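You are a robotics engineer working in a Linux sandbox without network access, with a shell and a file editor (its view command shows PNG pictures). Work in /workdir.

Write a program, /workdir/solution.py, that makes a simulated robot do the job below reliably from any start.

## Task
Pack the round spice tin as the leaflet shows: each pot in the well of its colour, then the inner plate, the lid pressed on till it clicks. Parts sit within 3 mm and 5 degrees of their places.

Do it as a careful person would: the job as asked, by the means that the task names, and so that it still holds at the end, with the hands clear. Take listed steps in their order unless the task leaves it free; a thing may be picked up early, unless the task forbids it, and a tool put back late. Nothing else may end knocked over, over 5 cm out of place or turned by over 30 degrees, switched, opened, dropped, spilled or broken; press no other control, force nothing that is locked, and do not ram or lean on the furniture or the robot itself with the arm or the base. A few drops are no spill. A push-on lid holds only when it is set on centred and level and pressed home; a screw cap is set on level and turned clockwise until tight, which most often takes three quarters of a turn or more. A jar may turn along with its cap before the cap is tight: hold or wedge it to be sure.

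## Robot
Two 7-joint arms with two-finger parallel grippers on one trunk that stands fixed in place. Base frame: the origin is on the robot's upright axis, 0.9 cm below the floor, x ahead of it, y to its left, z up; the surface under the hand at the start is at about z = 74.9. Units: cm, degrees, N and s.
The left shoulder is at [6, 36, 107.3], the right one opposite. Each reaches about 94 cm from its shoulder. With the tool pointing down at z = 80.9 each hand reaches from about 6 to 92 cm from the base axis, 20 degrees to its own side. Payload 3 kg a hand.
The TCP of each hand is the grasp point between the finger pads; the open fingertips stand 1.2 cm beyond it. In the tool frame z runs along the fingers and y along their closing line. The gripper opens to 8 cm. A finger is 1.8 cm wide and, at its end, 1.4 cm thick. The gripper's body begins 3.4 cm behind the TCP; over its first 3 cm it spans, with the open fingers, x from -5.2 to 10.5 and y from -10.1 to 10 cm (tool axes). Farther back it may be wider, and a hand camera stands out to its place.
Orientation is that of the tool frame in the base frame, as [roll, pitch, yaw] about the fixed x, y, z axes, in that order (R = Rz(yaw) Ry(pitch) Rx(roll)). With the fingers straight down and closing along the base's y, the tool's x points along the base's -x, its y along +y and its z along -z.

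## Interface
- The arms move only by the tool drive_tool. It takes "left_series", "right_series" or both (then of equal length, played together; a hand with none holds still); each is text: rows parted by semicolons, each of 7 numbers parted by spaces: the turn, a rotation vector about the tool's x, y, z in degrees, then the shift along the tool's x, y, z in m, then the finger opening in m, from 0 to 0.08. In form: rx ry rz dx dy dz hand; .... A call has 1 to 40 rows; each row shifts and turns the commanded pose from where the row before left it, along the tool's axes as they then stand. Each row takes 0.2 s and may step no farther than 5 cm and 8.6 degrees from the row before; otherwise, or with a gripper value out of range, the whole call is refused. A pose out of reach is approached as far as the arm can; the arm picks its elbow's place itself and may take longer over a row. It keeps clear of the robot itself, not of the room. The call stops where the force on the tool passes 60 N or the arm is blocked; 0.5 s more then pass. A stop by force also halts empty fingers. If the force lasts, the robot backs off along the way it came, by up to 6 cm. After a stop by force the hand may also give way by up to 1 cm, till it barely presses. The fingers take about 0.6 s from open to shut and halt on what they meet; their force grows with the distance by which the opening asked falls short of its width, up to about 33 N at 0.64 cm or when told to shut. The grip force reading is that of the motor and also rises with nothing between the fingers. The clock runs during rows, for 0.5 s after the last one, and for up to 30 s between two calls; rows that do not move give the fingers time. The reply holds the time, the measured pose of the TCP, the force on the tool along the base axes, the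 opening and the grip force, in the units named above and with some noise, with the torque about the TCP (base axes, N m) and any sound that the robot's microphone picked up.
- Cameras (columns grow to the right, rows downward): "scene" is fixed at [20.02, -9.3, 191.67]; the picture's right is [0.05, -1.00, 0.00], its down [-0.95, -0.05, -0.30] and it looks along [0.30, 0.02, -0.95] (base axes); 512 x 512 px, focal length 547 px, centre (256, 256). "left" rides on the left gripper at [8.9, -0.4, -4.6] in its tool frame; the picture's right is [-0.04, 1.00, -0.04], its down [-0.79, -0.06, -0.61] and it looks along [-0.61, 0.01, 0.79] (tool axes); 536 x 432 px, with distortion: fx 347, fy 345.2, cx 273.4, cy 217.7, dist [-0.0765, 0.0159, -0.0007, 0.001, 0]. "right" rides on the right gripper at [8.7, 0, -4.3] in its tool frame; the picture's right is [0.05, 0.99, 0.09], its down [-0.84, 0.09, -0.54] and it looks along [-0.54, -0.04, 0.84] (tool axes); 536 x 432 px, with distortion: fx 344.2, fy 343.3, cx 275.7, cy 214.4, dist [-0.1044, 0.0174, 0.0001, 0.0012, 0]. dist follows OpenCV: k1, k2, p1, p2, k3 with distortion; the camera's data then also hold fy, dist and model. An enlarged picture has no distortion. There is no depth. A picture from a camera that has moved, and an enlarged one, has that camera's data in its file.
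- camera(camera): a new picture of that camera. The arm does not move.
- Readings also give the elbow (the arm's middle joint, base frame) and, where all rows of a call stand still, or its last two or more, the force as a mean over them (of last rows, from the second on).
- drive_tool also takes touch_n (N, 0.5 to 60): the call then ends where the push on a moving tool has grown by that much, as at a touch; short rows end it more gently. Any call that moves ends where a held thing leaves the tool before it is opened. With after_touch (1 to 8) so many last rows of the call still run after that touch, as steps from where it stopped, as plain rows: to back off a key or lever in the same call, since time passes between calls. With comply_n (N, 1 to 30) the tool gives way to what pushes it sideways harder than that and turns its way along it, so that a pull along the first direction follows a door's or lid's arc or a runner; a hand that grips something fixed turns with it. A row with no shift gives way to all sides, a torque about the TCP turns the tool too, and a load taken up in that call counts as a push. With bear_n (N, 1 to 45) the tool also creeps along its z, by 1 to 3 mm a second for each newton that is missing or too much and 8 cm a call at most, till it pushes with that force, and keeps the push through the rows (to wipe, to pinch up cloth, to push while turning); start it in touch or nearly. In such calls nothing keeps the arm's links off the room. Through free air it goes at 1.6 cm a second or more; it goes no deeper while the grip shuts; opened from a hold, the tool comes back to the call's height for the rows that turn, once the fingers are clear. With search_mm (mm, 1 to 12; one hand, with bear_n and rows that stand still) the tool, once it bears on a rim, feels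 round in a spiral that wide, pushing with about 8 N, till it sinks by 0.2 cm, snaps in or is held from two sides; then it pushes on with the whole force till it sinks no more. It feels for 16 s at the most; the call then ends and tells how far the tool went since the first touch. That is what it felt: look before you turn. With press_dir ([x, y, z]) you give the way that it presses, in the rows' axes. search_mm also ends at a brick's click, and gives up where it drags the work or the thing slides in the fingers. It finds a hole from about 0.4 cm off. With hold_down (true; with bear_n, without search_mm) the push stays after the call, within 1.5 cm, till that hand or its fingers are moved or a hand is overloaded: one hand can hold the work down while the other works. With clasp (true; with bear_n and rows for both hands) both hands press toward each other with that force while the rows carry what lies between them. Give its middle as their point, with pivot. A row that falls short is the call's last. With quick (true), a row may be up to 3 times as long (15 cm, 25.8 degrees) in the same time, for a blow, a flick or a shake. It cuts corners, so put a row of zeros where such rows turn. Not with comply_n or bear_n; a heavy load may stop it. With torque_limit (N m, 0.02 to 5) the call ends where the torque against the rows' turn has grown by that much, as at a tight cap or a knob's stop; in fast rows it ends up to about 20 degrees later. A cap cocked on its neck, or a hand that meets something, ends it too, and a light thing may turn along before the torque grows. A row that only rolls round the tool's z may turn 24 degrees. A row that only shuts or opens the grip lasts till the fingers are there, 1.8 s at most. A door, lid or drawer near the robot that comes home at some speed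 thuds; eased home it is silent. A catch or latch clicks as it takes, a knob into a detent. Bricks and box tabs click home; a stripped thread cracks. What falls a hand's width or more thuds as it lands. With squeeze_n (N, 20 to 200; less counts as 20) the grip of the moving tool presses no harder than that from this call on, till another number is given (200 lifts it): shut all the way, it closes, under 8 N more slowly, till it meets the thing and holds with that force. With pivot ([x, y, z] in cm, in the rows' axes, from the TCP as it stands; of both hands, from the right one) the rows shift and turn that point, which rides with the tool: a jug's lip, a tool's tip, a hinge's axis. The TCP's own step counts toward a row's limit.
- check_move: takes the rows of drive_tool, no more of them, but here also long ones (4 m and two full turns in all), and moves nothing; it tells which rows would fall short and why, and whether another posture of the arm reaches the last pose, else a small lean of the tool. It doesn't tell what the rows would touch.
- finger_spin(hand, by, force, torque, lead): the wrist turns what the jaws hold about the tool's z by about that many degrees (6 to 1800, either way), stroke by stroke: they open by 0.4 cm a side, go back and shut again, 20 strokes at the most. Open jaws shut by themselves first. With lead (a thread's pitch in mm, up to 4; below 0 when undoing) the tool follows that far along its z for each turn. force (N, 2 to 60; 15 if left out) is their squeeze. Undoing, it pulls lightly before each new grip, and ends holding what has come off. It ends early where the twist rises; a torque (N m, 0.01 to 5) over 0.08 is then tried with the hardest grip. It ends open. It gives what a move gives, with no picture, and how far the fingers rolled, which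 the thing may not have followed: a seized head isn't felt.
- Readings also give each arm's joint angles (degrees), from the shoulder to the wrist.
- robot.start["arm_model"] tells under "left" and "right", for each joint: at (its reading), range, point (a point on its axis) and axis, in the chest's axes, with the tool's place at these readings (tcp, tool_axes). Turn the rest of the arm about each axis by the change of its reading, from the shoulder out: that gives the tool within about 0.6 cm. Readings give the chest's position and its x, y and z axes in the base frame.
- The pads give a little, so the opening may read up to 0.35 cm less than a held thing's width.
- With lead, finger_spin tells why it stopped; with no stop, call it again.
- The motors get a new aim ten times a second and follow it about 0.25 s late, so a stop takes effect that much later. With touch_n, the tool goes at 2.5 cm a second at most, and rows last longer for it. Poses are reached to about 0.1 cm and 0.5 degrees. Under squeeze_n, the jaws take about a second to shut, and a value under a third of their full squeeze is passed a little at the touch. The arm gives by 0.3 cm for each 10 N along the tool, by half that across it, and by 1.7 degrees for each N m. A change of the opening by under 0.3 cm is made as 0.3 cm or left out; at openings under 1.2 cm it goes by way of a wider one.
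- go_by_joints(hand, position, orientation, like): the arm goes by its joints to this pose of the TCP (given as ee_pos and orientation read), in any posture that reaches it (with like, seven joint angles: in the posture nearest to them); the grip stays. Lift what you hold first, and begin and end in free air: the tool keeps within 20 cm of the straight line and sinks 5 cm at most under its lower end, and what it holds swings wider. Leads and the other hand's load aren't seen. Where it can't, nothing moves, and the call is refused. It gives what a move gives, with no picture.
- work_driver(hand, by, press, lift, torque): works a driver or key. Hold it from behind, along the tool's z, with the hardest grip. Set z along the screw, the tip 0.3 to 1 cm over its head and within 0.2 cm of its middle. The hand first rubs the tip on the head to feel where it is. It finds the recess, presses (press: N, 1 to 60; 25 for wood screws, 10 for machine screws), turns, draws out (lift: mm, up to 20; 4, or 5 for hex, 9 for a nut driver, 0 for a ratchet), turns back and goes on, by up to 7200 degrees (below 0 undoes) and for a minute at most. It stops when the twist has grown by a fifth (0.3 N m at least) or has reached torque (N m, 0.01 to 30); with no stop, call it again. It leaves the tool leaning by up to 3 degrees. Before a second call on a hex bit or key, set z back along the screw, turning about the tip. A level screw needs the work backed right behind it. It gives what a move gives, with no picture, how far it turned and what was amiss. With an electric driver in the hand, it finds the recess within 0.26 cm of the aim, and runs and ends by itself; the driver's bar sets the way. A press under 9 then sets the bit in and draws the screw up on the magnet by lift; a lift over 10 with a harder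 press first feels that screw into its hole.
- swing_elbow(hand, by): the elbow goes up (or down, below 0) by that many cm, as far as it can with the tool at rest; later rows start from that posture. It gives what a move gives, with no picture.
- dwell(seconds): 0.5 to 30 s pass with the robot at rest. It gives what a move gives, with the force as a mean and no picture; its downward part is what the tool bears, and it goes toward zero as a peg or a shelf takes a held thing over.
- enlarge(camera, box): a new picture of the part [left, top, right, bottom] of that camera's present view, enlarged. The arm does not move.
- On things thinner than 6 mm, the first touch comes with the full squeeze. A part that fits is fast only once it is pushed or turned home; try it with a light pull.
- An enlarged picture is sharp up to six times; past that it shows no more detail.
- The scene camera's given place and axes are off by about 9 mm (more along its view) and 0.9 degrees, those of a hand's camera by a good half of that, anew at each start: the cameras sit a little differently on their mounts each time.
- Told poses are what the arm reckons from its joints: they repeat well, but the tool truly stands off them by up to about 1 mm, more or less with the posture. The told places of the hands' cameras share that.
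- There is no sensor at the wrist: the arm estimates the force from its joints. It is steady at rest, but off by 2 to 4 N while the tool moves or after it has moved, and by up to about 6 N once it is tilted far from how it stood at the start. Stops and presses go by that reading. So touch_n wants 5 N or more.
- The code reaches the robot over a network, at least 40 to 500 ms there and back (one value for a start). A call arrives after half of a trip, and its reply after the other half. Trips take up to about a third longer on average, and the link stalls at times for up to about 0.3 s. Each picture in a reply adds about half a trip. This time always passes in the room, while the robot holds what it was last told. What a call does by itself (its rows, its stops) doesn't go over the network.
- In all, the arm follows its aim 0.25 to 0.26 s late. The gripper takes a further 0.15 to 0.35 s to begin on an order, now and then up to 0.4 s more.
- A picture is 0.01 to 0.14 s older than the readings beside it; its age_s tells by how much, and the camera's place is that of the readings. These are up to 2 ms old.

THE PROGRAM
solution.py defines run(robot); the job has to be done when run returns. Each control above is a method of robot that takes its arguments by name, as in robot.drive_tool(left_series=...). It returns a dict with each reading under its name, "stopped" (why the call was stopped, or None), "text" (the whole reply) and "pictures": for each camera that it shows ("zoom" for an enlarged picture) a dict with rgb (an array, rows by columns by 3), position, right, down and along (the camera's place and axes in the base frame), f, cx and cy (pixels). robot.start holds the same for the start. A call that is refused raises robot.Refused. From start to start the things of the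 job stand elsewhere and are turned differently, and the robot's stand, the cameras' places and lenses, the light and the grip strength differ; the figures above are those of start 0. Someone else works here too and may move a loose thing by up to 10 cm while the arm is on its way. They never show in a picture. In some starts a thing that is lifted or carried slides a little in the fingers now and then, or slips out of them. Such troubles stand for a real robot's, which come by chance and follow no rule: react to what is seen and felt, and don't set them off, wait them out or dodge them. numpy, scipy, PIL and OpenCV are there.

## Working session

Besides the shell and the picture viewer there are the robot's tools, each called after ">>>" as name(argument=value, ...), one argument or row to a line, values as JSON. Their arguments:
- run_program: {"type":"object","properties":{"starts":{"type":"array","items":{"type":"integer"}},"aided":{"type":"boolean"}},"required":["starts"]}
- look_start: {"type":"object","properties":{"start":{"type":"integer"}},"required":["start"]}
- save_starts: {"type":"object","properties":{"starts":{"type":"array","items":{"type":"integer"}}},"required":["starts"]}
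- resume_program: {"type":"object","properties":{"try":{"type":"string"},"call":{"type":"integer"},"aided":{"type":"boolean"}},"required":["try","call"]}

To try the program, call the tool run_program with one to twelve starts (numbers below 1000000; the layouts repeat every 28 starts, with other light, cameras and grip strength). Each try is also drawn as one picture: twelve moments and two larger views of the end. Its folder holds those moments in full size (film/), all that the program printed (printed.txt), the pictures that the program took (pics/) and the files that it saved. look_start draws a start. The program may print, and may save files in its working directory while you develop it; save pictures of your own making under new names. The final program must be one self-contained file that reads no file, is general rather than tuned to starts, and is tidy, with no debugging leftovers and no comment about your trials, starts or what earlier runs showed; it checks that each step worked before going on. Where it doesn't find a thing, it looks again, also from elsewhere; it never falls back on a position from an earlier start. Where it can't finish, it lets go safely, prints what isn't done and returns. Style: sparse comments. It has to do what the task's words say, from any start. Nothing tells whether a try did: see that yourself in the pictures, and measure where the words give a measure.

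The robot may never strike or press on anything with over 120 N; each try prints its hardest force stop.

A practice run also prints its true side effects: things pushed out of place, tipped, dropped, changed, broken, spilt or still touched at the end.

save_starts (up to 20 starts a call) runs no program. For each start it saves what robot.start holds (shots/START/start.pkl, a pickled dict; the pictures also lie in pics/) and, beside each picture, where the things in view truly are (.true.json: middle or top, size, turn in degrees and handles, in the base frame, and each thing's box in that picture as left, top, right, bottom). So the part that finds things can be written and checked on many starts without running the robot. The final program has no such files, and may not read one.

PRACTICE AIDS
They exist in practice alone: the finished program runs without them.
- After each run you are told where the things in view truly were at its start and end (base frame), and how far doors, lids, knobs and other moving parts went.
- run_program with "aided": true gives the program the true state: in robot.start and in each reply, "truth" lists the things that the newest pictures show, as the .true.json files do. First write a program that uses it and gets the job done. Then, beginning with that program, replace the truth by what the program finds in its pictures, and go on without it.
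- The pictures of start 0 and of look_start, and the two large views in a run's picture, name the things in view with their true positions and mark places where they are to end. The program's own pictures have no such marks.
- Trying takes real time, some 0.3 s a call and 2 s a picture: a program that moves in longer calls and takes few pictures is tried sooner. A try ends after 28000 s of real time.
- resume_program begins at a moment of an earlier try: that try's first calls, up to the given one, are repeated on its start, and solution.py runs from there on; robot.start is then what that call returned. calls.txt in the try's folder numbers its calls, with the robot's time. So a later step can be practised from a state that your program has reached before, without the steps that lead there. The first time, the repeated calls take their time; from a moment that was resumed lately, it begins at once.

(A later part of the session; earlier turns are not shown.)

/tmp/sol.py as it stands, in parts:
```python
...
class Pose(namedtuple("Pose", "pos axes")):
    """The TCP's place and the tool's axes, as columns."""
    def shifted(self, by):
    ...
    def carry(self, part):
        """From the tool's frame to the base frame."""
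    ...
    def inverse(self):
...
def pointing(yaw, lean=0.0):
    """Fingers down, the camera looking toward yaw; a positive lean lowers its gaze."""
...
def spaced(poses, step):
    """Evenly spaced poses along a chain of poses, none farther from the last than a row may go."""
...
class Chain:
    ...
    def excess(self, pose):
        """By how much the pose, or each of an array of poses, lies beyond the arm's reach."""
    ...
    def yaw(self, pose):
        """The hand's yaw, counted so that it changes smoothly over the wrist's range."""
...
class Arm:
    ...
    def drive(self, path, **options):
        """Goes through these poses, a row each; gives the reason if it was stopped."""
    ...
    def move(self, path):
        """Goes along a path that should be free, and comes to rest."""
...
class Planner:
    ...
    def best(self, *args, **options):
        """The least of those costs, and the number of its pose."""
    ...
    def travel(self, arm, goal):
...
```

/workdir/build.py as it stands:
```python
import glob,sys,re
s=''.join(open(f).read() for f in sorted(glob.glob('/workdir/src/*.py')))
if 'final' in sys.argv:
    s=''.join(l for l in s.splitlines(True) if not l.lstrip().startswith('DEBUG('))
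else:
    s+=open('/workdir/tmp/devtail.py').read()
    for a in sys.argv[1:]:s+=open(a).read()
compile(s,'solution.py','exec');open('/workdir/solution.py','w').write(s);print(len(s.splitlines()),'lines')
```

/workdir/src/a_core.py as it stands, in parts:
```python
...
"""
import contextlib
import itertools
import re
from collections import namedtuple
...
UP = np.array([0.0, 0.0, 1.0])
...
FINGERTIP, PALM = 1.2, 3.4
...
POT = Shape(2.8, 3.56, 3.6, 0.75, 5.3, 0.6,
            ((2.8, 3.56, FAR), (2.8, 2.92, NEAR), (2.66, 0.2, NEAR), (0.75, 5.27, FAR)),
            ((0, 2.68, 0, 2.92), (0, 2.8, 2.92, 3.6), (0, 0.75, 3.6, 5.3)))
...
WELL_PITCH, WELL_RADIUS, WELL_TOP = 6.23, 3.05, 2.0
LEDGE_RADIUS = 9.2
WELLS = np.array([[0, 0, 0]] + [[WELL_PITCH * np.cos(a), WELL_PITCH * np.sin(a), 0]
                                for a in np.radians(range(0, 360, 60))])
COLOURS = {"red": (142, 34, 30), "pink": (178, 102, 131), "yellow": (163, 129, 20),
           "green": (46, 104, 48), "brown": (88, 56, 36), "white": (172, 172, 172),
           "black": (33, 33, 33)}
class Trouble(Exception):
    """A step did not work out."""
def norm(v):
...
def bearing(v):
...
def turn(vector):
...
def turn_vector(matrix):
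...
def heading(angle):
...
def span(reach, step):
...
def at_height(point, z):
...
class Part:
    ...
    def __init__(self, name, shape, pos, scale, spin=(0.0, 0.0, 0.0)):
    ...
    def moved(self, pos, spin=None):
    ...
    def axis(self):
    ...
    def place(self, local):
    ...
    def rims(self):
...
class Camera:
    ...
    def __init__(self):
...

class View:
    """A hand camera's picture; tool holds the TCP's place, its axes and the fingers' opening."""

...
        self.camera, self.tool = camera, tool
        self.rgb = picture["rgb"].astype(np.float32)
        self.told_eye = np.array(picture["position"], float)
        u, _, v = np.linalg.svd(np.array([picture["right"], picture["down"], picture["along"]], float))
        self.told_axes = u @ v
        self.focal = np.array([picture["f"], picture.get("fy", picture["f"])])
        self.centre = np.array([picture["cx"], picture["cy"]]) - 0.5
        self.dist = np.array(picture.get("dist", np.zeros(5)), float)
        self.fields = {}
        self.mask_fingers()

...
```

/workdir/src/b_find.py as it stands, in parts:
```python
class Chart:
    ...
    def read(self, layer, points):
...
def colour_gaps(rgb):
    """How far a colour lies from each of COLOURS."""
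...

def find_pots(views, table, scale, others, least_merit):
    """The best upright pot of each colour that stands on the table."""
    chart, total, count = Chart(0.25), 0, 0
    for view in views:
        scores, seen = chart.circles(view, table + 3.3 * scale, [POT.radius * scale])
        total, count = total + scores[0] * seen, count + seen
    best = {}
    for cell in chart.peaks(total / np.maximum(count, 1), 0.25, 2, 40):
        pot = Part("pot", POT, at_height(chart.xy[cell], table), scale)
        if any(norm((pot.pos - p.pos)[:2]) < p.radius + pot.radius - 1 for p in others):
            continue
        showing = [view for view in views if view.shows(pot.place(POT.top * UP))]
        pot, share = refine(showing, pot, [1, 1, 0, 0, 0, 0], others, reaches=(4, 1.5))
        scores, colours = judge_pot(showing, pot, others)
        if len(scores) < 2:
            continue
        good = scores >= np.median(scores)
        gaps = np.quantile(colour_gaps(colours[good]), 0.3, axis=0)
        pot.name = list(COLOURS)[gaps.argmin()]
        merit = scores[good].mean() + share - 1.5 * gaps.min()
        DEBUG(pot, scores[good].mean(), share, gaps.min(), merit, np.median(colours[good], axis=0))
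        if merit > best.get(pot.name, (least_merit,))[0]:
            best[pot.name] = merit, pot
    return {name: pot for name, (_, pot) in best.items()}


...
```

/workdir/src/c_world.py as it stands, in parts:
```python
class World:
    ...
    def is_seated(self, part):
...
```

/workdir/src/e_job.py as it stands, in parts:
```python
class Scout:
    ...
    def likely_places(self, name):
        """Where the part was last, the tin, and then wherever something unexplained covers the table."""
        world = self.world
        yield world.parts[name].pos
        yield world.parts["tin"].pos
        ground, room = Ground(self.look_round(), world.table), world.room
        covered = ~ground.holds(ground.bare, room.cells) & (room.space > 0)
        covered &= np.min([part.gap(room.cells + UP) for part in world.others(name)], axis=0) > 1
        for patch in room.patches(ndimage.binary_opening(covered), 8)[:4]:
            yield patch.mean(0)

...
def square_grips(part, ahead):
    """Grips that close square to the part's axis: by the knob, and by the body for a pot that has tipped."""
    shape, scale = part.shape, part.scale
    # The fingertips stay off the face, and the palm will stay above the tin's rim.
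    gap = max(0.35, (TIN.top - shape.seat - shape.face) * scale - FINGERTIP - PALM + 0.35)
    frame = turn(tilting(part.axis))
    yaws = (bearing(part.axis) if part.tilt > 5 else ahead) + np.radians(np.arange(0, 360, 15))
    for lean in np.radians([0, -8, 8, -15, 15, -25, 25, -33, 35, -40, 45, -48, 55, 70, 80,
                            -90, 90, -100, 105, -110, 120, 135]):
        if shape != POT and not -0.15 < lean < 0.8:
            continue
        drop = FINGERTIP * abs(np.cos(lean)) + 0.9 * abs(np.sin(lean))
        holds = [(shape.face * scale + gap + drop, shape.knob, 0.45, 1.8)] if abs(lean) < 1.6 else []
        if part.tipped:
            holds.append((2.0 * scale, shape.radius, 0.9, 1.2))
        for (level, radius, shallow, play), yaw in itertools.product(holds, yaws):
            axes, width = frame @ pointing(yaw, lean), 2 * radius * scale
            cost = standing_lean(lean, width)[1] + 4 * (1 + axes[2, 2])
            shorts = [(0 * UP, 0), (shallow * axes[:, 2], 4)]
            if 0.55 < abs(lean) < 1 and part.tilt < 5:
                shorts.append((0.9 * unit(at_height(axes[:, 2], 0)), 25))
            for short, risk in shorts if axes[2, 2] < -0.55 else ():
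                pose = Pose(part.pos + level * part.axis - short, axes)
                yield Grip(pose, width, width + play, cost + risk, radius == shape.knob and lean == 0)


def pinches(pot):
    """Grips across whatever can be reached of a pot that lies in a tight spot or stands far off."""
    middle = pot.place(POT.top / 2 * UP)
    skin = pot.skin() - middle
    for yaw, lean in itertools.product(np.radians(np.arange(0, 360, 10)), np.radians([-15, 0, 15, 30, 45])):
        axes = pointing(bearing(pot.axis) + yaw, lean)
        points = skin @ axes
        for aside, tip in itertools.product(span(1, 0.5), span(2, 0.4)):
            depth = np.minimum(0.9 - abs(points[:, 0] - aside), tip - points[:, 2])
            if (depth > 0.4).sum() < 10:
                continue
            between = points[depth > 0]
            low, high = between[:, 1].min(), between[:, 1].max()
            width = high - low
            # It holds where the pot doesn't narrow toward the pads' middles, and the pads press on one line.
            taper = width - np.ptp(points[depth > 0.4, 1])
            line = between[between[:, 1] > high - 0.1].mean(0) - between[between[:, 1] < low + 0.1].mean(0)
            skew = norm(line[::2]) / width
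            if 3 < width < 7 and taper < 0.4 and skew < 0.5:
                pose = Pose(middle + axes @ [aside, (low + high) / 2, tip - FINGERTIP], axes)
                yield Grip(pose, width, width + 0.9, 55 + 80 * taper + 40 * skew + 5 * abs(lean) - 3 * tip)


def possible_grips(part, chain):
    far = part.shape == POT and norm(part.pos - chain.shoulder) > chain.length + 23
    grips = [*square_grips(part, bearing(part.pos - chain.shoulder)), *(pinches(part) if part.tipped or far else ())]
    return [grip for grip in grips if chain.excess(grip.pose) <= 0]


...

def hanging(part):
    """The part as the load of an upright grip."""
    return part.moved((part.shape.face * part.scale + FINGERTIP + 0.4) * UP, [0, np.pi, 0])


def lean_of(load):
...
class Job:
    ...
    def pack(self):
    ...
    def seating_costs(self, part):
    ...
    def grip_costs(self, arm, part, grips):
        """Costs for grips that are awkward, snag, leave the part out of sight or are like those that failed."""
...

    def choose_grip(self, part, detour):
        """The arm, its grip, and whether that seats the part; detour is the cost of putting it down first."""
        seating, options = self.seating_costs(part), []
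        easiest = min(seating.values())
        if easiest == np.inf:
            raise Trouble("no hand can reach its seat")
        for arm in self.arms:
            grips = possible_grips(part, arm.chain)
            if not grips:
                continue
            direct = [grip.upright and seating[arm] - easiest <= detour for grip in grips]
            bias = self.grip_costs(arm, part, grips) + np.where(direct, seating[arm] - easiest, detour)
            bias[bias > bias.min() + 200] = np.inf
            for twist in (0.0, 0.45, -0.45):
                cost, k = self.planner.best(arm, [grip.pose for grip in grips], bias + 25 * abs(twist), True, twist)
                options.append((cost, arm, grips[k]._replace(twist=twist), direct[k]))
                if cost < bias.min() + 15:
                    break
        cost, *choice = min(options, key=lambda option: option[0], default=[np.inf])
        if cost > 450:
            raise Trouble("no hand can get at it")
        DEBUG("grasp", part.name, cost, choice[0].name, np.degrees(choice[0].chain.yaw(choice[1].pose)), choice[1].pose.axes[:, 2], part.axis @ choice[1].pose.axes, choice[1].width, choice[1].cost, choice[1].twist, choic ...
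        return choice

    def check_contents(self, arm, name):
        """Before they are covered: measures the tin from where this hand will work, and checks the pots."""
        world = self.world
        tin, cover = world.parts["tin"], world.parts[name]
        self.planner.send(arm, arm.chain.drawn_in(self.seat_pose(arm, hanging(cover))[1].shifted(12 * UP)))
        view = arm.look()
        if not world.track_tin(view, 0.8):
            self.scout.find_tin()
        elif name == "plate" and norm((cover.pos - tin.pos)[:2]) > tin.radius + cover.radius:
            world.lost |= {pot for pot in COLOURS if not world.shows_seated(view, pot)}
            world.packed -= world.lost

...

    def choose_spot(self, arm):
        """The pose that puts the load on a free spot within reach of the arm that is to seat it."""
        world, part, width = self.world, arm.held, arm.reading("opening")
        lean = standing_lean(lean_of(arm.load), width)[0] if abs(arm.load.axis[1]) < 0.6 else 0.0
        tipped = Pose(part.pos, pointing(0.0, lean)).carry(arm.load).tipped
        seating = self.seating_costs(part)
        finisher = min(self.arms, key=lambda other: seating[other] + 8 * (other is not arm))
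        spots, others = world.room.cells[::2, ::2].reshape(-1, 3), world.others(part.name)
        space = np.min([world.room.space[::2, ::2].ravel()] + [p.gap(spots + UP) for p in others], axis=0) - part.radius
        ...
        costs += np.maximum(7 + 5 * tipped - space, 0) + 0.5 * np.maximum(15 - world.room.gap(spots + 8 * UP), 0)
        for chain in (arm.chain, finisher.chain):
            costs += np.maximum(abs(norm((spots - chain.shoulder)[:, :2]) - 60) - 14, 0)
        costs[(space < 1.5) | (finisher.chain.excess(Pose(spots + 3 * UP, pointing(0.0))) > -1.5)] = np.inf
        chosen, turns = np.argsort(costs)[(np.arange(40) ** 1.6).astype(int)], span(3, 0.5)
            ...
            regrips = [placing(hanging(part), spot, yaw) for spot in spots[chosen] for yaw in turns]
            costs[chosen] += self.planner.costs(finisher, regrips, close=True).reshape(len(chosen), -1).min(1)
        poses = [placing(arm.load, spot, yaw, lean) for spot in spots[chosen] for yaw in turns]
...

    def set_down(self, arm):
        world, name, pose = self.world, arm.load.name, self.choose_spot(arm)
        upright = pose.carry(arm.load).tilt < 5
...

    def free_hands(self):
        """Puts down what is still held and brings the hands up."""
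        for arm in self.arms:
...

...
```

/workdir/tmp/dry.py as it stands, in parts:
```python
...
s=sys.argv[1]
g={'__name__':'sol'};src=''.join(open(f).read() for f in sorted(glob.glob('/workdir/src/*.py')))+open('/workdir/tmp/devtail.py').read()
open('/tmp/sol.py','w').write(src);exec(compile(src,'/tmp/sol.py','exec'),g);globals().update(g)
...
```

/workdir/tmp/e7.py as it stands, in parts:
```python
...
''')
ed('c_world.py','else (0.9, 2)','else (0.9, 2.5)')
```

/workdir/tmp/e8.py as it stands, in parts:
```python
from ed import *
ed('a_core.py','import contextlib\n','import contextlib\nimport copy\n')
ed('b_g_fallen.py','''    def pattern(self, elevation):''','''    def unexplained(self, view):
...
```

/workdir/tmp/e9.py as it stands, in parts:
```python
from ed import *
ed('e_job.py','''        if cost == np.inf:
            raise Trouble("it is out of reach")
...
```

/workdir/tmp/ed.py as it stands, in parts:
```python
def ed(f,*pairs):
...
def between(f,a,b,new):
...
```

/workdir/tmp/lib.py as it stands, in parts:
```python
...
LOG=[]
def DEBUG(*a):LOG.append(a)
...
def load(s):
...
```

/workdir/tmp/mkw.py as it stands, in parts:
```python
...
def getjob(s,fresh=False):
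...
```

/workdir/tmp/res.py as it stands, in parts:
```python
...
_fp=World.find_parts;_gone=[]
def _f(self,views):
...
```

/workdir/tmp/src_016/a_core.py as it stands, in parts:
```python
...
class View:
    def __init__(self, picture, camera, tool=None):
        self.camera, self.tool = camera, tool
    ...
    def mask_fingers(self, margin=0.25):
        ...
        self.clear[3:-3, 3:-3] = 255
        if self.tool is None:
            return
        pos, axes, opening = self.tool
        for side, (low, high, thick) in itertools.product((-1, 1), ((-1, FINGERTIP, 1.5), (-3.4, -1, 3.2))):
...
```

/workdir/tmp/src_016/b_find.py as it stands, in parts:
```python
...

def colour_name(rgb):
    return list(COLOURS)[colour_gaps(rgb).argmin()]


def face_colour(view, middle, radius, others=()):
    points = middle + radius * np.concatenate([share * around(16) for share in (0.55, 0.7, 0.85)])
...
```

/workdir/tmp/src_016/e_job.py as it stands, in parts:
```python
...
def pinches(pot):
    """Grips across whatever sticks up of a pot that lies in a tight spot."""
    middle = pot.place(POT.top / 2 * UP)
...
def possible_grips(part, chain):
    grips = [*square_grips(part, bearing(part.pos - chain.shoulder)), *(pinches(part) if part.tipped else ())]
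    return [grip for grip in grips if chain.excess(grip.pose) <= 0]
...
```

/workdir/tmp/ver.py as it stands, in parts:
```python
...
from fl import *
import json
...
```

```bash
cd /workdir/tmp; python3 - <<'E'
from ed import *
ed('b_find.py','''def colour_name(rgb):
    return list(COLOURS)[colour_gaps(rgb).argmin()]


''','')
ed('a_core.py','def __init__(self, picture, camera, tool=None):','def __init__(self, picture, camera, tool):',
'''        if self.tool is None:
            return
''','',
'class View:\n','class View:\n    """A hand camera\'s picture; tool holds the TCP\'s place, its axes and the fingers\' opening."""\n\n')
ed('c_world.py','least_merit=0.95','least_merit')
E
sed -i 's/View(d,Camera())/View(d,Camera(),None)/; s/^import json/import json\ndef _m(s):s.clear=np.zeros(s.rgb.shape[:2],np.uint8);s.clear[3:-3,3:-3]=255\nView.mask_fingers=_m/' ver.py
echo "World.find_parts.__defaults__=(0.95,)" >> lib.py
cd ..; python3 build.py final; grep -n "View(" solution.py; grep -n "find_parts" solution.py; grep -c -E "DEBUG|_Proxy|pickle" solution.py; awk 'length>120' solution.py | wc -l; python3 -c "import solution; print(solution.run)"; rm -rf __pycache__; grep -n "#" solution.py | cut -c1-140; cp solution.py tmp/final_021.py
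```

```text
1954 lines
1183:        return View(self.readings["pictures"][self.name], self.camera, (*self.pose, self.reading("opening")))
945:    def find_parts(self, views, least_merit):
1422:            missing = world.find_parts(views, least_merit)
0
0
<function run at 0x7f0220b74fe0>
22:# A ring is a circular edge: radius, height, and the half on which a camera above sees it.
23:# A drum is a solid piece: inner and outer radius, bottom and top.
792:        # Unlike a thing of the same colour, a worn patch lies in the same place in all views.
849:        # Steel mirrors the table, so all that shows of a thing may be its top and a shadow at its foot.
873:        # There may be a wall anywhere beside or behind the table.
1051:    # Balls: x, y, z in the tool's frame, and radius.
1055:    # Balls: distance from the wrist, offset toward the robot's middle, and radius.
1057:    # Balls: offset along the hinge, and radius.
1059:    # The share of the hand's shift that each ball of the elbow and forearm takes part in.
1299:        # Stations: curve, step along it, level.
1338:        # Drawn back by rows, a twisted arm would swing its elbow out sideways.
1379:    # x, y (to the hand's own side), height, yaw (outward) and lean of the hand.
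1511:# A way to hold a part. An upright grip takes it by the knob, along its axis; twist swings the elbow aside.
1529:    # The fingertips stay off the face, and the palm will stay above the tin's rim.
1566:            # It holds where the pot doesn't narrow toward the pads' middles, and the pads press on one line.
1666:        # Beside the tin's wall the fingers have to open along it.
1793:            # So small an offset lies between the two arms' reckonings, and holds for the load too.
1823:            # An edge that caught has tipped the part toward where there is room.
1855:            # Giving way sideways keeps the push upright.
```

>>> run_program(
  starts=[69,70,71,72,74,75,76,77,78,80],
)

```text
start 69: the program ran to its end; ended at 652 s after 288 calls; force stops 0; side effects: none; picture: runs/021_start69/film.png
truly, at the start (base frame, cm): round spice tin middle [68.6, 13.7, 78.1], turned 102.0 degrees; ajwain pot middle [56.4, 55.8, 76.3], turned 64.0 degrees; fennel pot middle [72.3, -25.4, 76.3], turned 42.0 degrees; chilli pot middle [80.8, 35.4, 76.3], turned -79.0 degrees; mustard pot middle [84.8, -19.3, 76.3], turned -174.0 degrees; salt pot middle [84.6, 41.8, 76.3], turned 17.0 degrees; turmeric pot middle [64.0, -25.9, 76.3], turned -146.0 degrees; rock salt pot middle [76.8, -5.6, 76.3], turned 157.0 degrees; brass inner plate middle [41.9, 33.1, 74.6], turned -49.0 degrees; spice tin lid middle [58.8, -7.0, 75.2], turned 88.0 degrees; kulfi mould middle [68.1, 40.3, 78.2], turned 16.0 degrees
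truly, at the end (base frame, cm): round spice tin middle [68.6, 13.7, 78.1], turned 102.0 degrees; spice tin lid middle [68.6, 13.7, 83.7], turned 111.0 degrees
The tin is packed and its lid has clicked.

start 70: the program ran to its end; ended at 1101 s after 384 calls; force stops 0; side effects: none; picture: runs/021_start70/film.png
truly, at the start (base frame, cm): round spice tin middle [67.4, -9.3, 77.3], turned -80.0 degrees; ajwain pot middle [47.5, 32.1, 75.7], turned 180.0 degrees; fennel pot middle [60.8, 37.5, 75.7], turned 60.0 degrees; chilli pot middle [77.4, -31.4, 75.7], turned 60.0 degrees; mustard pot middle [82.0, 15.6, 75.7], turned -114.0 degrees; salt pot middle [80.8, -18.1, 75.7], turned 105.0 degrees; turmeric pot middle [63.5, -50.2, 75.7], turned -159.0 degrees; rock salt pot middle [81.6, -38.6, 75.7], turned 60.0 degrees; brass inner plate middle [58.5, -28.9, 74.1], turned 15.0 degrees; spice tin lid middle [62.7, 19.5, 74.6], turned 84.0 degrees; water bottle middle [46.9, -56.2, 86.3], turned 65.0 degrees; vacuum flask middle [81.2, 36.2, 86.3], turned 90.0 degrees
truly, at the end (base frame, cm): round spice tin middle [67.3, -9.2, 77.3], turned -80.0 degrees; spice tin lid middle [67.3, -9.2, 82.6], turned 70.0 degrees
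brown pot: it isn't where it was; looking again
black pot: it slipped out of the fingers; looking again
The tin is packed and its lid has clicked.

start 71: the program ran to its end; ended at 593 s after 267 calls; force stops 0; side effects: none; picture: runs/021_start71/film.png
truly, at the start (base frame, cm): round spice tin middle [57.7, 3.8, 79.5], turned -152.0 degrees; mustard pot middle [57.2, 49.7, 77.7], turned -71.0 degrees; rock salt pot middle [76.5, 2.7, 77.7], turned 131.0 degrees; chilli pot middle [65.0, -41.6, 77.7], turned 150.0 degrees; salt pot middle [85.8, -18.3, 77.7], turned -37.0 degrees; turmeric pot middle [82.8, 28.9, 77.7], turned -144.0 degrees; ajwain pot middle [80.3, 13.9, 77.7], turned 93.0 degrees; fennel pot middle [91.7, -41.8, 77.7], turned 67.0 degrees; brass inner plate middle [61.3, 26.2, 76.0], turned -174.0 degrees; spice tin lid middle [61.2, -22.7, 76.6], turned -148.0 degrees; oil bottle middle [43.4, 36.5, 87.5], turned 39.0 degrees
truly, at the end (base frame, cm): round spice tin middle [57.7, 3.8, 79.5], turned -152.0 degrees; brass inner plate middle [57.8, 3.7, 82.5], turned 166.0 degrees; spice tin lid middle [57.7, 3.8, 85.0], turned -116.0 degrees; oil bottle middle [43.4, 36.5, 87.5], turned 39.0 degrees
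brown pot: it slipped out of the fingers; looking again
The tin is packed and its lid has clicked.

start 72: the program ran to its end; ended at 526 s after 225 calls; force stops 0; side effects: none; picture: runs/021_start72/film.png
truly, at the start (base frame, cm): round spice tin middle [50.1, 1.3, 77.5], turned -100.0 degrees; mustard pot middle [77.6, 32.1, 75.8], turned -20.0 degrees; rock salt pot middle [73.0, -5.0, 75.8], turned -29.0 degrees; chilli pot middle [72.3, -43.5, 75.8], turned -17.0 degrees; salt pot middle [65.0, 27.7, 75.8], turned -131.0 degrees; ajwain pot middle [69.6, 40.7, 75.8], turned -125.0 degrees; turmeric pot middle [67.5, 11.9, 75.8], turned 77.0 degrees; fennel pot middle [80.5, -27.9, 75.8], turned 61.0 degrees; brass inner plate middle [54.0, -25.8, 74.2], turned -164.0 degrees; spice tin lid middle [48.8, 24.8, 74.7], turned -58.0 degrees; vacuum flask middle [35.7, 49.2, 86.4], turned -18.0 degrees; leaflet middle [91.8, 3.5, 87.4], turned -87.0 degrees
truly, at the end (base frame, cm): round spice tin middle [50.1, 1.3, 77.5], turned -100.0 degrees; brass inner plate middle [50.2, 1.2, 80.4], turned -157.0 degrees; spice tin lid middle [50.1, 1.3, 82.8], turned -68.0 degrees; vacuum flask middle [35.7, 49.2, 86.4], turned -18.0 degrees
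The tin is packed and its lid has clicked.

start 74: the program ran to its end; ended at 645 s after 288 calls; force stops 0; side effects: none; picture: runs/021_start74/film.png
truly, at the start (base frame, cm): round spice tin middle [73.6, 20.0, 79.0], turned -81.0 degrees; rock salt pot middle [75.7, -9.5, 77.4], turned -116.0 degrees; fennel pot middle [75.5, 1.2, 77.4], turned 85.0 degrees; chilli pot middle [87.6, 41.2, 77.4], turned -72.0 degrees; turmeric pot middle [66.9, -23.4, 77.4], turned 150.0 degrees; mustard pot middle [69.6, 61.0, 77.4], turned 84.0 degrees; salt pot middle [51.9, 13.2, 77.4], turned 50.0 degrees; ajwain pot middle [62.4, 61.8, 77.4], turned -41.0 degrees; brass inner plate middle [58.7, 42.2, 75.9], turned 122.0 degrees; spice tin lid middle [55.2, -8.2, 76.4], turned 93.0 degrees; kulfi mould middle [55.5, -38.0, 79.6], turned 69.0 degrees; kulfi mould middle [82.0, 56.2, 79.6], turned -137.0 degrees; pepper mill middle [49.9, 68.2, 83.9], turned -62.0 degrees
truly, at the end (base frame, cm): round spice tin middle [73.5, 20.0, 79.0], turned -81.0 degrees; spice tin lid middle [73.5, 20.0, 84.0], turned 135.0 degrees
yellow pot: it isn't where it was; looking again
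The tin is packed and its lid has clicked.

start 75: the program ran to its end; ended at 580 s after 247 calls; force stops 0; side effects: none; picture: runs/021_start75/film.png
truly, at the start (base frame, cm): round spice tin middle [62.0, -1.8, 78.2], turned 84.0 degrees; fennel pot middle [71.6, -47.9, 76.6], turned -128.0 degrees; rock salt pot middle [82.3, -33.4, 76.6], turned -153.0 degrees; chilli pot middle [81.9, 24.0, 76.6], turned 94.0 degrees; ajwain pot middle [59.1, 47.5, 76.6], turned 179.0 degrees; mustard pot middle [80.4, 41.6, 76.6], turned 154.0 degrees; turmeric pot middle [72.7, -11.7, 76.6], turned -172.0 degrees; salt pot middle [83.5, -4.1, 76.6], turned -5.0 degrees; brass inner plate middle [54.3, 25.4, 75.1], turned -26.0 degrees; spice tin lid middle [55.7, -22.4, 75.6], turned 163.0 degrees
truly, at the end (base frame, cm): round spice tin middle [62.0, -1.8, 78.2], turned 84.0 degrees; spice tin lid middle [62.0, -1.8, 83.2], turned -178.0 degrees
The tin is packed and its lid has clicked.

start 76: the program ran to its end; ended at 855 s after 333 calls; force stops 0; side effects: none; picture: runs/021_start76/film.png
truly, at the start (base frame, cm): round spice tin middle [54.0, -15.0, 78.0], turned -3.0 degrees; rock salt pot middle [66.0, -60.4, 76.3], turned -150.0 degrees; fennel pot middle [87.7, -52.0, 76.3], turned 96.0 degrees; chilli pot middle [74.7, -47.2, 76.3], turned -129.0 degrees; turmeric pot middle [76.7, 10.4, 76.3], turned -123.0 degrees; mustard pot middle [77.8, -19.0, 76.3], turned 168.0 degrees; salt pot middle [74.3, -10.4, 76.3], turned -173.0 degrees; ajwain pot middle [77.6, 2.1, 76.3], turned 111.0 degrees; brass inner plate middle [49.5, -38.6, 74.7], turned 26.0 degrees; spice tin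 lid middle [56.5, 10.2, 75.2], turned 13.0 degrees
truly, at the end (base frame, cm): round spice tin middle [54.0, -15.0, 78.0], turned -3.0 degrees; spice tin lid middle [54.0, -15.0, 83.4], turned -5.0 degrees
red pot: it isn't where it was; looking again
green pot: it slipped out of the fingers; looking again
white pot: it slipped out of the fingers; looking again
black pot: it slipped out of the fingers; looking again
The tin is packed and its lid has clicked.

start 77: the program ran to its end; ended at 579 s after 259 calls; force stops 0; side effects: none; picture: runs/021_start77/film.png
truly, at the start (base frame, cm): round spice tin middle [55.1, 10.2, 78.0], turned 22.0 degrees; mustard pot middle [40.0, 46.1, 76.3], turned 99.0 degrees; rock salt pot middle [74.1, -21.4, 76.3], turned -141.0 degrees; chilli pot middle [76.1, 55.0, 76.3], turned -88.0 degrees; ajwain pot middle [93.2, 39.4, 76.3], turned -73.0 degrees; turmeric pot middle [74.0, 20.8, 76.3], turned -126.0 degrees; salt pot middle [58.9, -35.8, 76.3], turned 34.0 degrees; fennel pot middle [68.8, -34.1, 76.3], turned -82.0 degrees; brass inner plate middle [60.7, 37.9, 74.8], turned 58.0 degrees; spice tin lid middle [54.9, -16.0, 75.3], turned 170.0 degrees; kitchen roll middle [56.4, 62.9, 85.2], turned -32.0 degrees; pepper mill middle [71.8, -1.5, 82.7], turned -63.0 degrees
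truly, at the end (base frame, cm): round spice tin middle [55.1, 10.1, 78.0], turned 22.0 degrees; spice tin lid middle [55.1, 10.1, 83.1], turned -174.0 degrees
The tin is packed and its lid has clicked.

start 78: the program ran to its end; ended at 688 s after 289 calls; force stops 0; side effects: none; picture: runs/021_start78/film.png
truly, at the start (base frame, cm): round spice tin middle [69.6, -14.2, 77.3], turned -84.0 degrees; ajwain pot middle [84.8, -8.2, 75.7], turned 127.0 degrees; rock salt pot middle [85.8, 14.5, 75.7], turned 116.0 degrees; chilli pot middle [70.0, -55.9, 75.7], turned 166.0 degrees; turmeric pot middle [85.2, -41.8, 75.7], turned 93.0 degrees; salt pot middle [83.5, -29.7, 75.7], turned 84.0 degrees; mustard pot middle [72.9, 35.2, 75.7], turned -49.0 degrees; fennel pot middle [61.3, 31.0, 75.7], turned -122.0 degrees; brass inner plate middle [54.3, 10.8, 74.2], turned 151.0 degrees; spice tin lid middle [64.2, -39.5, 74.7], turned 91.0 degrees; vacuum flask middle [50.0, -55.4, 86.4], turned 149.0 degrees
truly, at the end (base frame, cm): round spice tin middle [69.6, -14.2, 77.3], turned -84.0 degrees; brass inner plate middle [69.6, -14.3, 80.1], turned 122.0 degrees; spice tin lid middle [69.6, -14.2, 82.4], turned 108.0 degrees
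red pot: it slipped out of the fingers; looking again
white pot: it slipped out of the fingers; looking again
The tin is packed and its lid has clicked.

start 80: the program ran to its end; ended at 1105 s after 270 calls; force stops 0; side effects: none; picture: runs/021_start80/film.png
truly, at the start (base frame, cm): round spice tin middle [68.9, 2.7, 78.6], turned -112.0 degrees; salt pot middle [84.9, -31.1, 77.0], turned -8.0 degrees; rock salt pot middle [81.4, -40.7, 77.0], turned 49.0 degrees; chilli pot middle [91.4, 42.3, 77.0], turned -21.0 degrees; fennel pot middle [88.1, 6.6, 77.0], turned 9.0 degrees; ajwain pot middle [66.7, -48.8, 77.0], turned 122.0 degrees; turmeric pot middle [82.4, 22.3, 77.0], turned 57.0 degrees; mustard pot middle [81.9, -20.7, 77.0], turned 58.0 degrees; brass inner plate middle [57.1, 26.8, 75.4], turned -129.0 degrees; spice tin lid middle [62.2, -24.3, 75.9], turned 85.0 degrees; steel tumbler middle [79.3, 50.9, 79.0], turned 59.0 degrees
truly, at the end (base frame, cm): round spice tin middle [68.9, 2.7, 78.6], turned -112.0 degrees; salt pot middle [69.0, 2.8, 77.5], turned 19.0 degrees; rock salt pot middle [81.4, -40.7, 77.0], turned 49.0 degrees; chilli pot middle [97.5, 41.4, 77.0], turned -22.0 degrees; fennel pot middle [74.7, 3.6, 77.5], turned -4.0 degrees; ajwain pot middle [66.7, -48.8, 77.0], turned 122.0 degrees; turmeric pot middle [82.4, 22.3, 77.0], turned 57.0 degrees; mustard pot middle [81.9, -20.7, 77.0], turned 58.0 degrees; brass inner plate middle [57.1, 26.8, 75.4], turned -129.0 degrees; spice tin lid middle [62.2, -24.3, 75.9], turned 85.0 degrees
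red pot: it isn't where it was; looking again
red pot: no hand can get at it; looking again
red pot: no hand can get at it; looking again
red pot: no hand can get at it; looking again
red pot: no hand can get at it; looking again
red pot: no hand can get at it; looking again
red pot: no hand can get at it; looking again
red pot: no hand can get at it; looking again
red pot: no hand can get at it; looking again
red pot: no hand can get at it; looking again
red pot: no hand can get at it; looking again
red pot: no hand can get at it; looking again
red pot: no hand can get at it; looking again
red pot: no hand can get at it; looking again
red pot: no hand can get at it; looking again
red pot: no hand can get at it; looking again
Stopped: the red pot won't go in.
Not packed: red pot, pink pot, yellow pot, brown pot, black pot, plate, lid.
```

View /workdir/runs/021_start80/film.png

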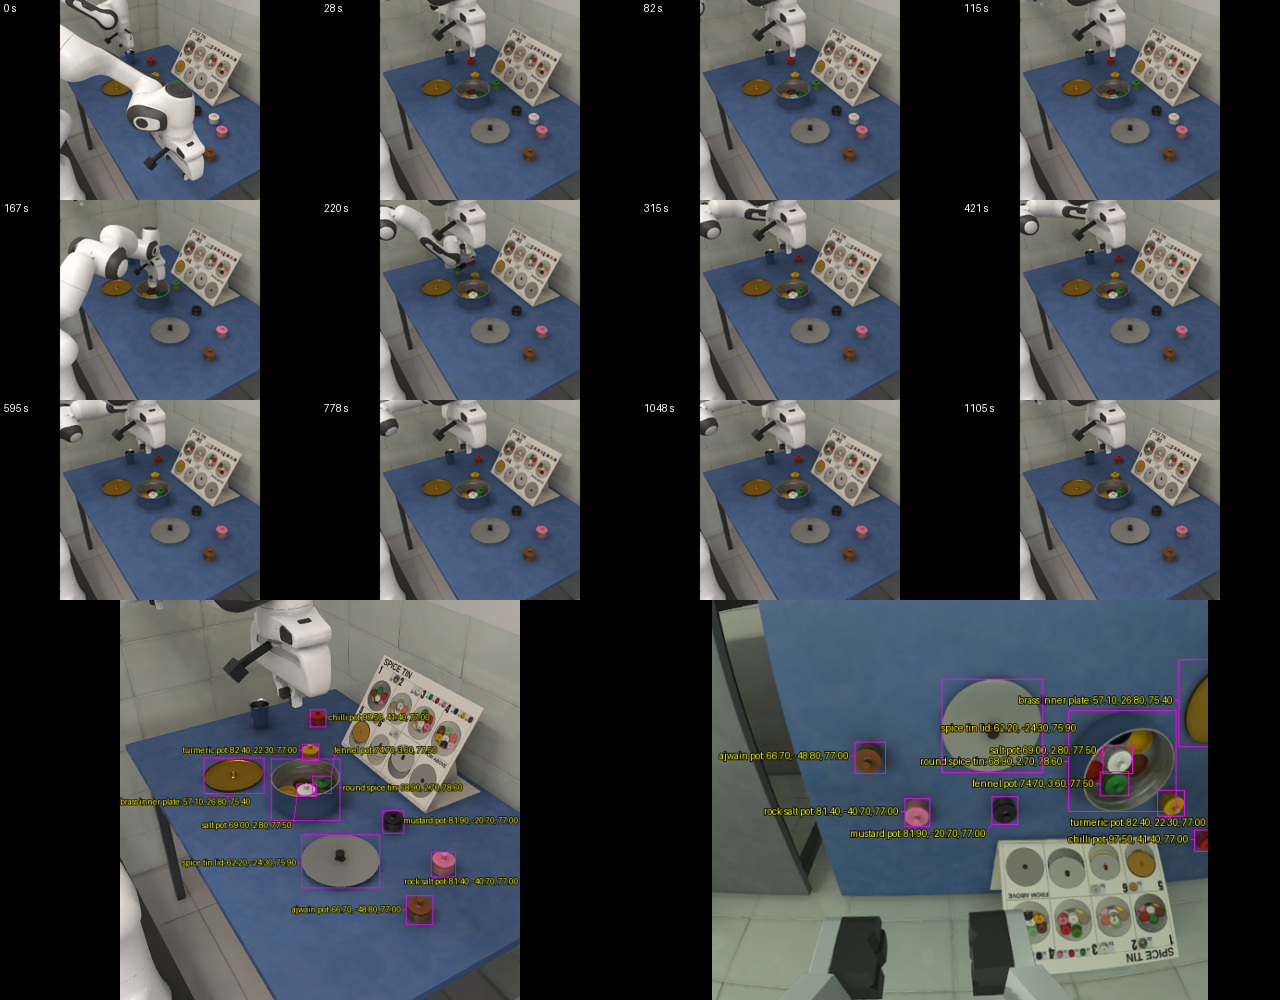

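```bash
cd /workdir/tmp; cp -r ../src src_021; cat res.py; cat cfg.py; cat inj.py; tail -3 ../runs/021_start80/calls.txt | cut -c1-150; sed -n '92,104p' ../runs/021_start80/calls.txt | cut -c1-100; ls ../runs | grep 019; head -3 ../runs/019*/calls.txt | cut -c1-150; cat a3.py
```

```text
# resumed tries: pots that aren't on the table are taken to be in their wells
_fp=World.find_parts;_gone=[]
def _f(self,views):
    m=_fp(self,views)
    for n in COLOURS:
        if n not in self.parts:_gone.append(n);self.parts[n]=Part(n,POT,self.parts['tin'].pos-30*UP,self.scale)
    return []
World.find_parts=_f
_st=Scout.study_tin
def _s(self):
    _st(self)
    for n in _gone:self.world.pack(n)
Scout.study_tin=_s
_adv=Job.advance
def _a(self,name):
    if len(self.world.packed)>len(_gone):raise self.arms[0].robot.Refused('enough')
    _adv(self,name)
Job.advance=_a

NPOT,ZONE=2,6
DISCS=[['plate'],['lid']][int(_time.time()*1000)%2]


# injected slips near the tin
_rng=np.random.default_rng(int(_time.time()*1000)%2**31)
_todo=set(_rng.choice(list(COLOURS),NPOT,replace=False))|set(DISCS)
_travel=Planner.travel
def _t(self,arm,goal):
    tin=self.world.parts.get('tin')
    if arm.load and arm.load.name in _todo and norm((goal.pos-tin.pos)[:2])<8:
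        _todo.remove(arm.load.name);path=self.route(arm,goal)
        ks=[k for k,p in enumerate(path) if norm((p.pos-tin.pos)[:2])<ZONE+arm.load.radius]
        k=int(_rng.choice(ks));DEBUG('INJECT',arm.load.name,path[k].pos-tin.pos)
        arm.drive(path[:k+1]);load,arm.load=arm.load,None
        arm.jaws=float(arm.reading('opening'))+.6;arm.drive([arm.pose]*2);arm.load=load;arm.set_jaws(0.)
    _travel(self,arm,goal)
Planner.travel=_t
268 1080.4 s camera
269 1101.5 s drive_tool
270 1105.0 s go_by_joints
92 253.5 s camera
93 255.5 s drive_tool
94 259.7 s drive_tool
95 261.4 s drive_tool
96 265.5 s drive_tool
97 266.7 s drive_tool
98 269.2 s drive_tool
99 271.9 s drive_tool
100 272.4 s camera
101 278.3 s drive_tool
102 278.8 s camera
103 280.6 s drive_tool
104 285.3 s drive_tool
019_start52
1 0.2 s camera
2 0.6 s camera
3 3.6 s drive_tool
from replay import *
import sys
run,upto=sys.argv[1],int(sys.argv[2])
g=replay(run,upto);job=g['job'];W=job.world
for a in job.arms:a.robot=None;a.readings.pop('pictures',0)
W.sightings=[]
import lib
def conv(o,seen={}):
    if id(o) in seen:return seen[id(o)]
    n=type(o).__name__
    if isinstance(o,tuple) and hasattr(lib,n):return getattr(lib,n)(*[conv(x) for x in o])
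    if isinstance(o,dict):return {conv(k):conv(v) for k,v in o.items()}
    if isinstance(o,list):return [conv(x) for x in o]
    if type(o).__module__=='sol':
        r=seen[id(o)]=object.__new__(getattr(lib,n));r.__dict__.update(conv(o.__dict__));return r
    return o
pickle.dump(conv(job),open(f'job_{run}_{upto}.pkl','wb'))
```

```bash
cd /workdir/tmp; python3 - <<'E'
from ed import *
ed('a_core.py','LEDGE_RADIUS = 9.2\n','LEDGE_RADIUS, LIP_RADIUS = 9.2, 9.4\n')
ed('e_job.py',
'''# A way to hold a part. An upright grip takes it by the knob, along its axis; twist swings the elbow aside.
Grip = namedtuple("Grip", "pose width opening cost upright twist", defaults=[False, 0.0])
''','''# A way to hold a part. A grip by the knob has a lean against the part's axis; twist swings the elbow aside.
Grip = namedtuple("Grip", "pose width opening cost lean twist", defaults=[None, 0.0])
''',
'cost + risk, radius == shape.knob and lean == 0)','cost + risk, lean if radius == shape.knob else None)',
' that lies in a tight spot or stands far off."""',' that lies in a tight spot."""',
'''    far = part.shape == POT and norm(part.pos - chain.shoulder) > chain.length + 23
''','',
'if part.tipped or far else ()','if part.tipped else ()',
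'''def hanging(part):
    """The part as the load of an upright grip."""
    return part.moved((part.shape.face * part.scale + FINGERTIP + 0.4) * UP, [0, np.pi, 0])
''','''def hanging(part, lean=0.0):
    """The part as the load of a grip by its knob."""
    spin = [0, np.pi - lean, 0]
    return part.moved(-(part.shape.face * part.scale + FINGERTIP + 0.4) * turn(spin)[:, 2], spin)
''',
'''        world = self.world
        if name != "lid" and world.is_seated(world.parts[name]):
            world.pack(name)
            return
        relays, self.relays = self.relays, 0
        arm, grip, direct = self.choose_grip(world.parts[name], min(12 * 2 ** relays, 200))
''','''        world, part = self.world, self.world.parts[name]
        if name != "lid" and world.is_seated(part):
            world.pack(name)
            return
        relays, self.relays = self.relays, 0
        seating, detour = self.seating_costs(part), min(12 * 2 ** relays, 200)
        easiest = min(seating.values())
        if easiest == np.inf:
            raise Trouble("no hand can reach its seat")

        def price(arm, lean):
            return min(seating[arm] - easiest, detour) if lean == 0 else detour

        cost, arm, grip = self.choose_grip(part, price)
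        if cost > 200 and name in COLOURS and part.tilt < 5 and self.rake(part):
            return
        if cost > 450:
            raise Trouble("no hand can get at it")
        direct = price(arm, grip.lean) < detour
''',
'def choose_spot(self, arm):\n        """The pose that puts the load on a free spot within reach of the arm that is to seat it."""',
'def choose_spot(self, arm, taker):\n        """The pose that puts the load on a free spot within reach of the taker, or of the arm that is to seat it."""',
'finisher = min(self.arms,','taker = taker or min(self.arms,',
'(arm.chain, finisher.chain)','(arm.chain, taker.chain)','(finisher.chain.excess','(taker.chain.excess','costs(finisher, regrips','costs(taker, regrips',
'''    def set_down(self, arm):
        world, name, pose = self.world, arm.load.name, self.choose_spot(arm)''','''    def set_down(self, arm, taker=None):
        world, name, pose = self.world, arm.load.name, self.choose_spot(arm, taker)''',
'''    def free_hands(self):
''','''    def choose_stroke(self, arm, pot, load):
        """The cost, the pose that hooks the lip of the tilted lid over the pot's knob, and the shift from there."""
        world, options = self.world, [(np.inf, None, None)]
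        others = [part for part in world.others("lid") if part is not pot]
        for way in heading(bearing(pot.pos - arm.chain.shoulder) + span(1.2, 0.2)):
            tilt, shift = turn(0.2 * np.cross(UP, way)), -10 * way
            lip = pot.place(POT.height * UP) + 1.6 * way - 0.7 * UP
            lid = load.moved(lip - LIP_RADIUS * load.scale * tilt @ way, turn_vector(tilt))
            track = np.linspace(0, 1, 6)[:, None, None] * shift + np.vstack([lid.rims()[::3], pot.rims()[::3]])
            gap = min(world.room.gap(track[track[..., 2] > world.table + 2.5]).min() - 1,
                      *(part.gap(track, True).min() for part in others))
            axes = [tilt @ pointing(yaw, lean_of(load)) for yaw in span(3, 0.2)]
            poses = [Pose(lid.pos - frame @ load.pos, frame) for frame in axes]
            if gap > 0.3:
                costs = self.planner.costs(arm, poses, 50 * max(1 - gap, 0))
                costs += 4 * max(norm((pot.pos + shift - arm.chain.shoulder)[:2]) - 84, 0)
                cost, k = self.planner.best(arm, [pose.shifted(shift) for pose in poses], costs)
                options.append((cost, poses[k], shift))
        return min(options, key=lambda option: option[0])

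    def rake(self, pot):
        """Draws a pot nearer with the lid, or passes the lid to the arm that can; False if there is no way."""
        world, lid = self.world, self.world.parts["lid"]

        @functools.cache
        def stroke_cost(arm, lean):
            return self.choose_stroke(arm, pot, hanging(lid, lean))[0]

        raker, lean = min(itertools.product(self.arms, np.radians([25, 45])), key=lambda hold: stroke_cost(*hold))
        handing_over = stroke_cost(raker, lean) + 60
        cost, arm, grip = self.choose_grip(lid, lambda *hold: min(stroke_cost(*hold), handing_over))
        if cost > 200:
            return False
        world.lost.add("lid")
        self.pick(arm, "lid", grip)
        cost, pose, shift = self.choose_stroke(arm, pot, arm.load)
        DEBUG("rake", raker.name, handing_over, cost, pose and pose.pos, shift)
        if cost < handing_over:
            self.planner.travel(arm, pose.shifted(3 * UP))
            arm.drive(spaced([arm.pose, pose], 0.3) + [pose] + spaced([pose, pose.shifted(shift)], 0.4), touch_n=12)
            arm.move(spaced([arm.pose, arm.pose.shifted(-0.05 * shift), arm.pose.shifted(3 * UP - 0.1 * shift)], 0.4))
            world.parts[pot.name] = pot.moved(pot.pos + 0.9 * shift)
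            world.lost.add(pot.name)
        self.set_down(arm, raker)
        world.lost.remove("lid")
        return True

    def free_hands(self):
''')
between('e_job.py','    def choose_grip(self, part, detour):','    def check_contents','''    def choose_grip(self, part, price):
        """The least cost, with its arm and grip; price(arm, lean) is the cost of going on from such a grip."""
        options = [(np.inf, None, None)]
        for arm in self.arms:
            grips = possible_grips(part, arm.chain)
            if not grips:
                continue
            bias = self.grip_costs(arm, part, grips) + [price(arm, grip.lean) for grip in grips]
            bias[bias > bias.min() + 200] = np.inf
            for twist in (0.0, 0.45, -0.45):
                cost, k = self.planner.best(arm, [grip.pose for grip in grips], bias + 25 * abs(twist), True, twist)
                options.append((cost, arm, grips[k]._replace(twist=twist)))
                if cost < bias.min() + 15:
                    break
        DEBUG(*GRASP(part, *min(options, key=lambda option: option[0])))
        return min(options, key=lambda option: option[0])

''')
ed('a_core.py','import contextlib\n','import contextlib\nimport functools\n')
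g='''def GRASP(part,cost,arm,g):
    return ("grasp",part.name,cost)+((arm.name,np.degrees(arm.chain.yaw(g.pose)),g.pose.axes[:,2],part.axis@g.pose.axes,g.width,g.cost,g.twist) if g else ())
'''
open('devtail.py','a').write(g);open('lib.py','a').write(g)
s=open('res.py').read().replace('def _f(self,views):\n    m=_fp(self,views)','def _f(self,views,least):\n    m=_fp(self,views,.85)');open('res.py','w').write(s)
E
cat > rk.py <<'E'
# can the far pots of the Monte Carlo be raked
from mkw import *
from multiprocessing import Pool
class Stop(Exception):pass
def one(r):
    job,W,T=getjob(r[0]);W.parts[r[1]]=pot=W.parts[r[1]].moved(at_height(r[3],W.table));t0=time.time()
    def pick(arm,name,grip):raise Stop(arm,grip)
    job.pick=pick
    try:job.rake(pot);res='NO %.0f'%LOG[-1][2]
    except Stop as e:
        arm,g=e.args;c,pose,sh=job.choose_stroke(arm,pot,g.pose.inverse().carry(W.parts['lid']))
        res='total %.0f %s lean %.0f stroke %.0f'%(LOG[-1][2],arm.name,np.degrees(g.lean),c)+(' yaw %.0f shift %s excess %.1f'%(np.degrees(arm.chain.yaw(pose)),sh[:2].round(),arm.chain.excess(pose)) if c<np.inf else '')
    print(r[0][4:],r[1],np.round(r[3]),'far %.1f'%r[4],res,'%.0fs'%(time.time()-t0),flush=True)
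R=[r for r in pickle.load(open('mc.pkl','rb')) if r[5]>200]+[('018_start52','green',0,np.array([89.9,-1.7]),90.6),('018_start52','red',0,np.array([97.5,41.4]),91.7)]
Pool(2).map(one,R,1)
E
timeout 550 python3 rk.py
```

```text
start58 brown [100. -35.] far 93.7 NO inf 1s
start58 brown [ 98. -45.] far 92.2 total 7 right lean 45 stroke 5 yaw 138 shift [-10.   1.] excess -2.2 2s
start7 green [100. -24.] far 94.9 total 7 right lean 45 stroke 5 yaw 161 shift [-10.  -1.] excess -1.2 2s
start7 green [101. -23.] far 95.4 total 9 right lean 45 stroke 8 yaw 161 shift [-9. -3.] excess -0.6 2s
start9 brown [ 99. -50.] far 93.7 total 3 right lean 45 stroke 1 yaw 138 shift [-9.  3.] excess -0.3 2s
start9 black [98. 34.] far 92.4 total 3 left lean 45 stroke 1 yaw -138 shift [-10.  -2.] excess -0.3 2s
start9 black [98. 32.] far 91.7 total 3 left lean 45 stroke 1 yaw -138 shift [-10.  -2.] excess -0.7 2s
start9 black [98. 26.] far 92.3 total 4 left lean 35 stroke 1 yaw -161 shift [-9.  5.] excess -0.4 2s
start12 yellow [ 97. -46.] far 91.2 total 3 right lean 45 stroke 1 yaw 138 shift [-9.  5.] excess -2.2 2s
start12 green [ 93. -67.] far 92.2 total 9 right lean 45 stroke 6 yaw 127 shift [-9.  3.] excess -2.0 2s
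start12 green [ 92. -72.] far 93.5 total 48 right lean 45 stroke 44 yaw 138 shift [-8.  6.] excess -1.8 2s
start43 green [ 99. -38.] far 92.5 total 2 right lean 35 stroke 1 yaw 149 shift [-9.  4.] excess -0.9 3s
start43 green [ 98. -38.] far 92.2 total 2 right lean 25 stroke 1 yaw 172 shift [-10.   2.] excess -0.2 2s
start43 green [ 99. -44.] far 93.3 total 2 right lean 35 stroke 1 yaw 149 shift [-10.   3.] excess -0.8 2s
start48 green [ 96. -58.] far 92.3 total 8 right lean 35 stroke 7 yaw 172 shift [-9. -4.] excess -1.5 2s
start49 brown [99. 39.] far 92.7 total 11 left lean 35 stroke 9 yaw -172 shift [-8.  5.] excess -0.8 2s
start79 brown [ 97. -19.] far 92.9 total 70 left lean 8 stroke inf 1s
start79 brown [ 97. -26.] far 92.0 total 62 left lean 8 stroke inf 1s
start52 red [99. 43.] far 93.4 total 4 left lean 45 stroke 2 yaw -138 shift [-9. -5.] excess -0.1 1s
start52 red [98. 46.] far 92.9 total 6 left lean 45 stroke 4 yaw -138 shift [-8. -7.] excess -0.3 1s
start52 red [98. 43.] far 92.7 total 3 left lean 45 stroke 1 yaw -138 shift [-9. -5.] excess -0.7 1s
start55 brown [92. 50.] far 86.6 NO inf 1s
start52 red [97. 44.] far 91.8 total 3 left lean 45 stroke 1 yaw -138 shift [-8. -6.] excess -1.3 1s
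start55 white [101.  21.] far 96.3 NO inf 1s
start55 white [98. 19.] far 93.0 total 80 left lean 45 stroke 77 yaw -200 shift [-4.  9.] excess -0.5 1s
start52 green [90. -2.] far 90.6 total 35 right lean 25 stroke 34 yaw 189 shift [-6. -8.] excess -0.3 1s
start52 red [98. 41.] far 91.7 total 3 left lean 45 stroke 1 yaw -138 shift [-9. -4.] excess -1.7 1s
```

```bash
cd /workdir; python3 build.py tmp/res.py
```

```text
2092 lines
```

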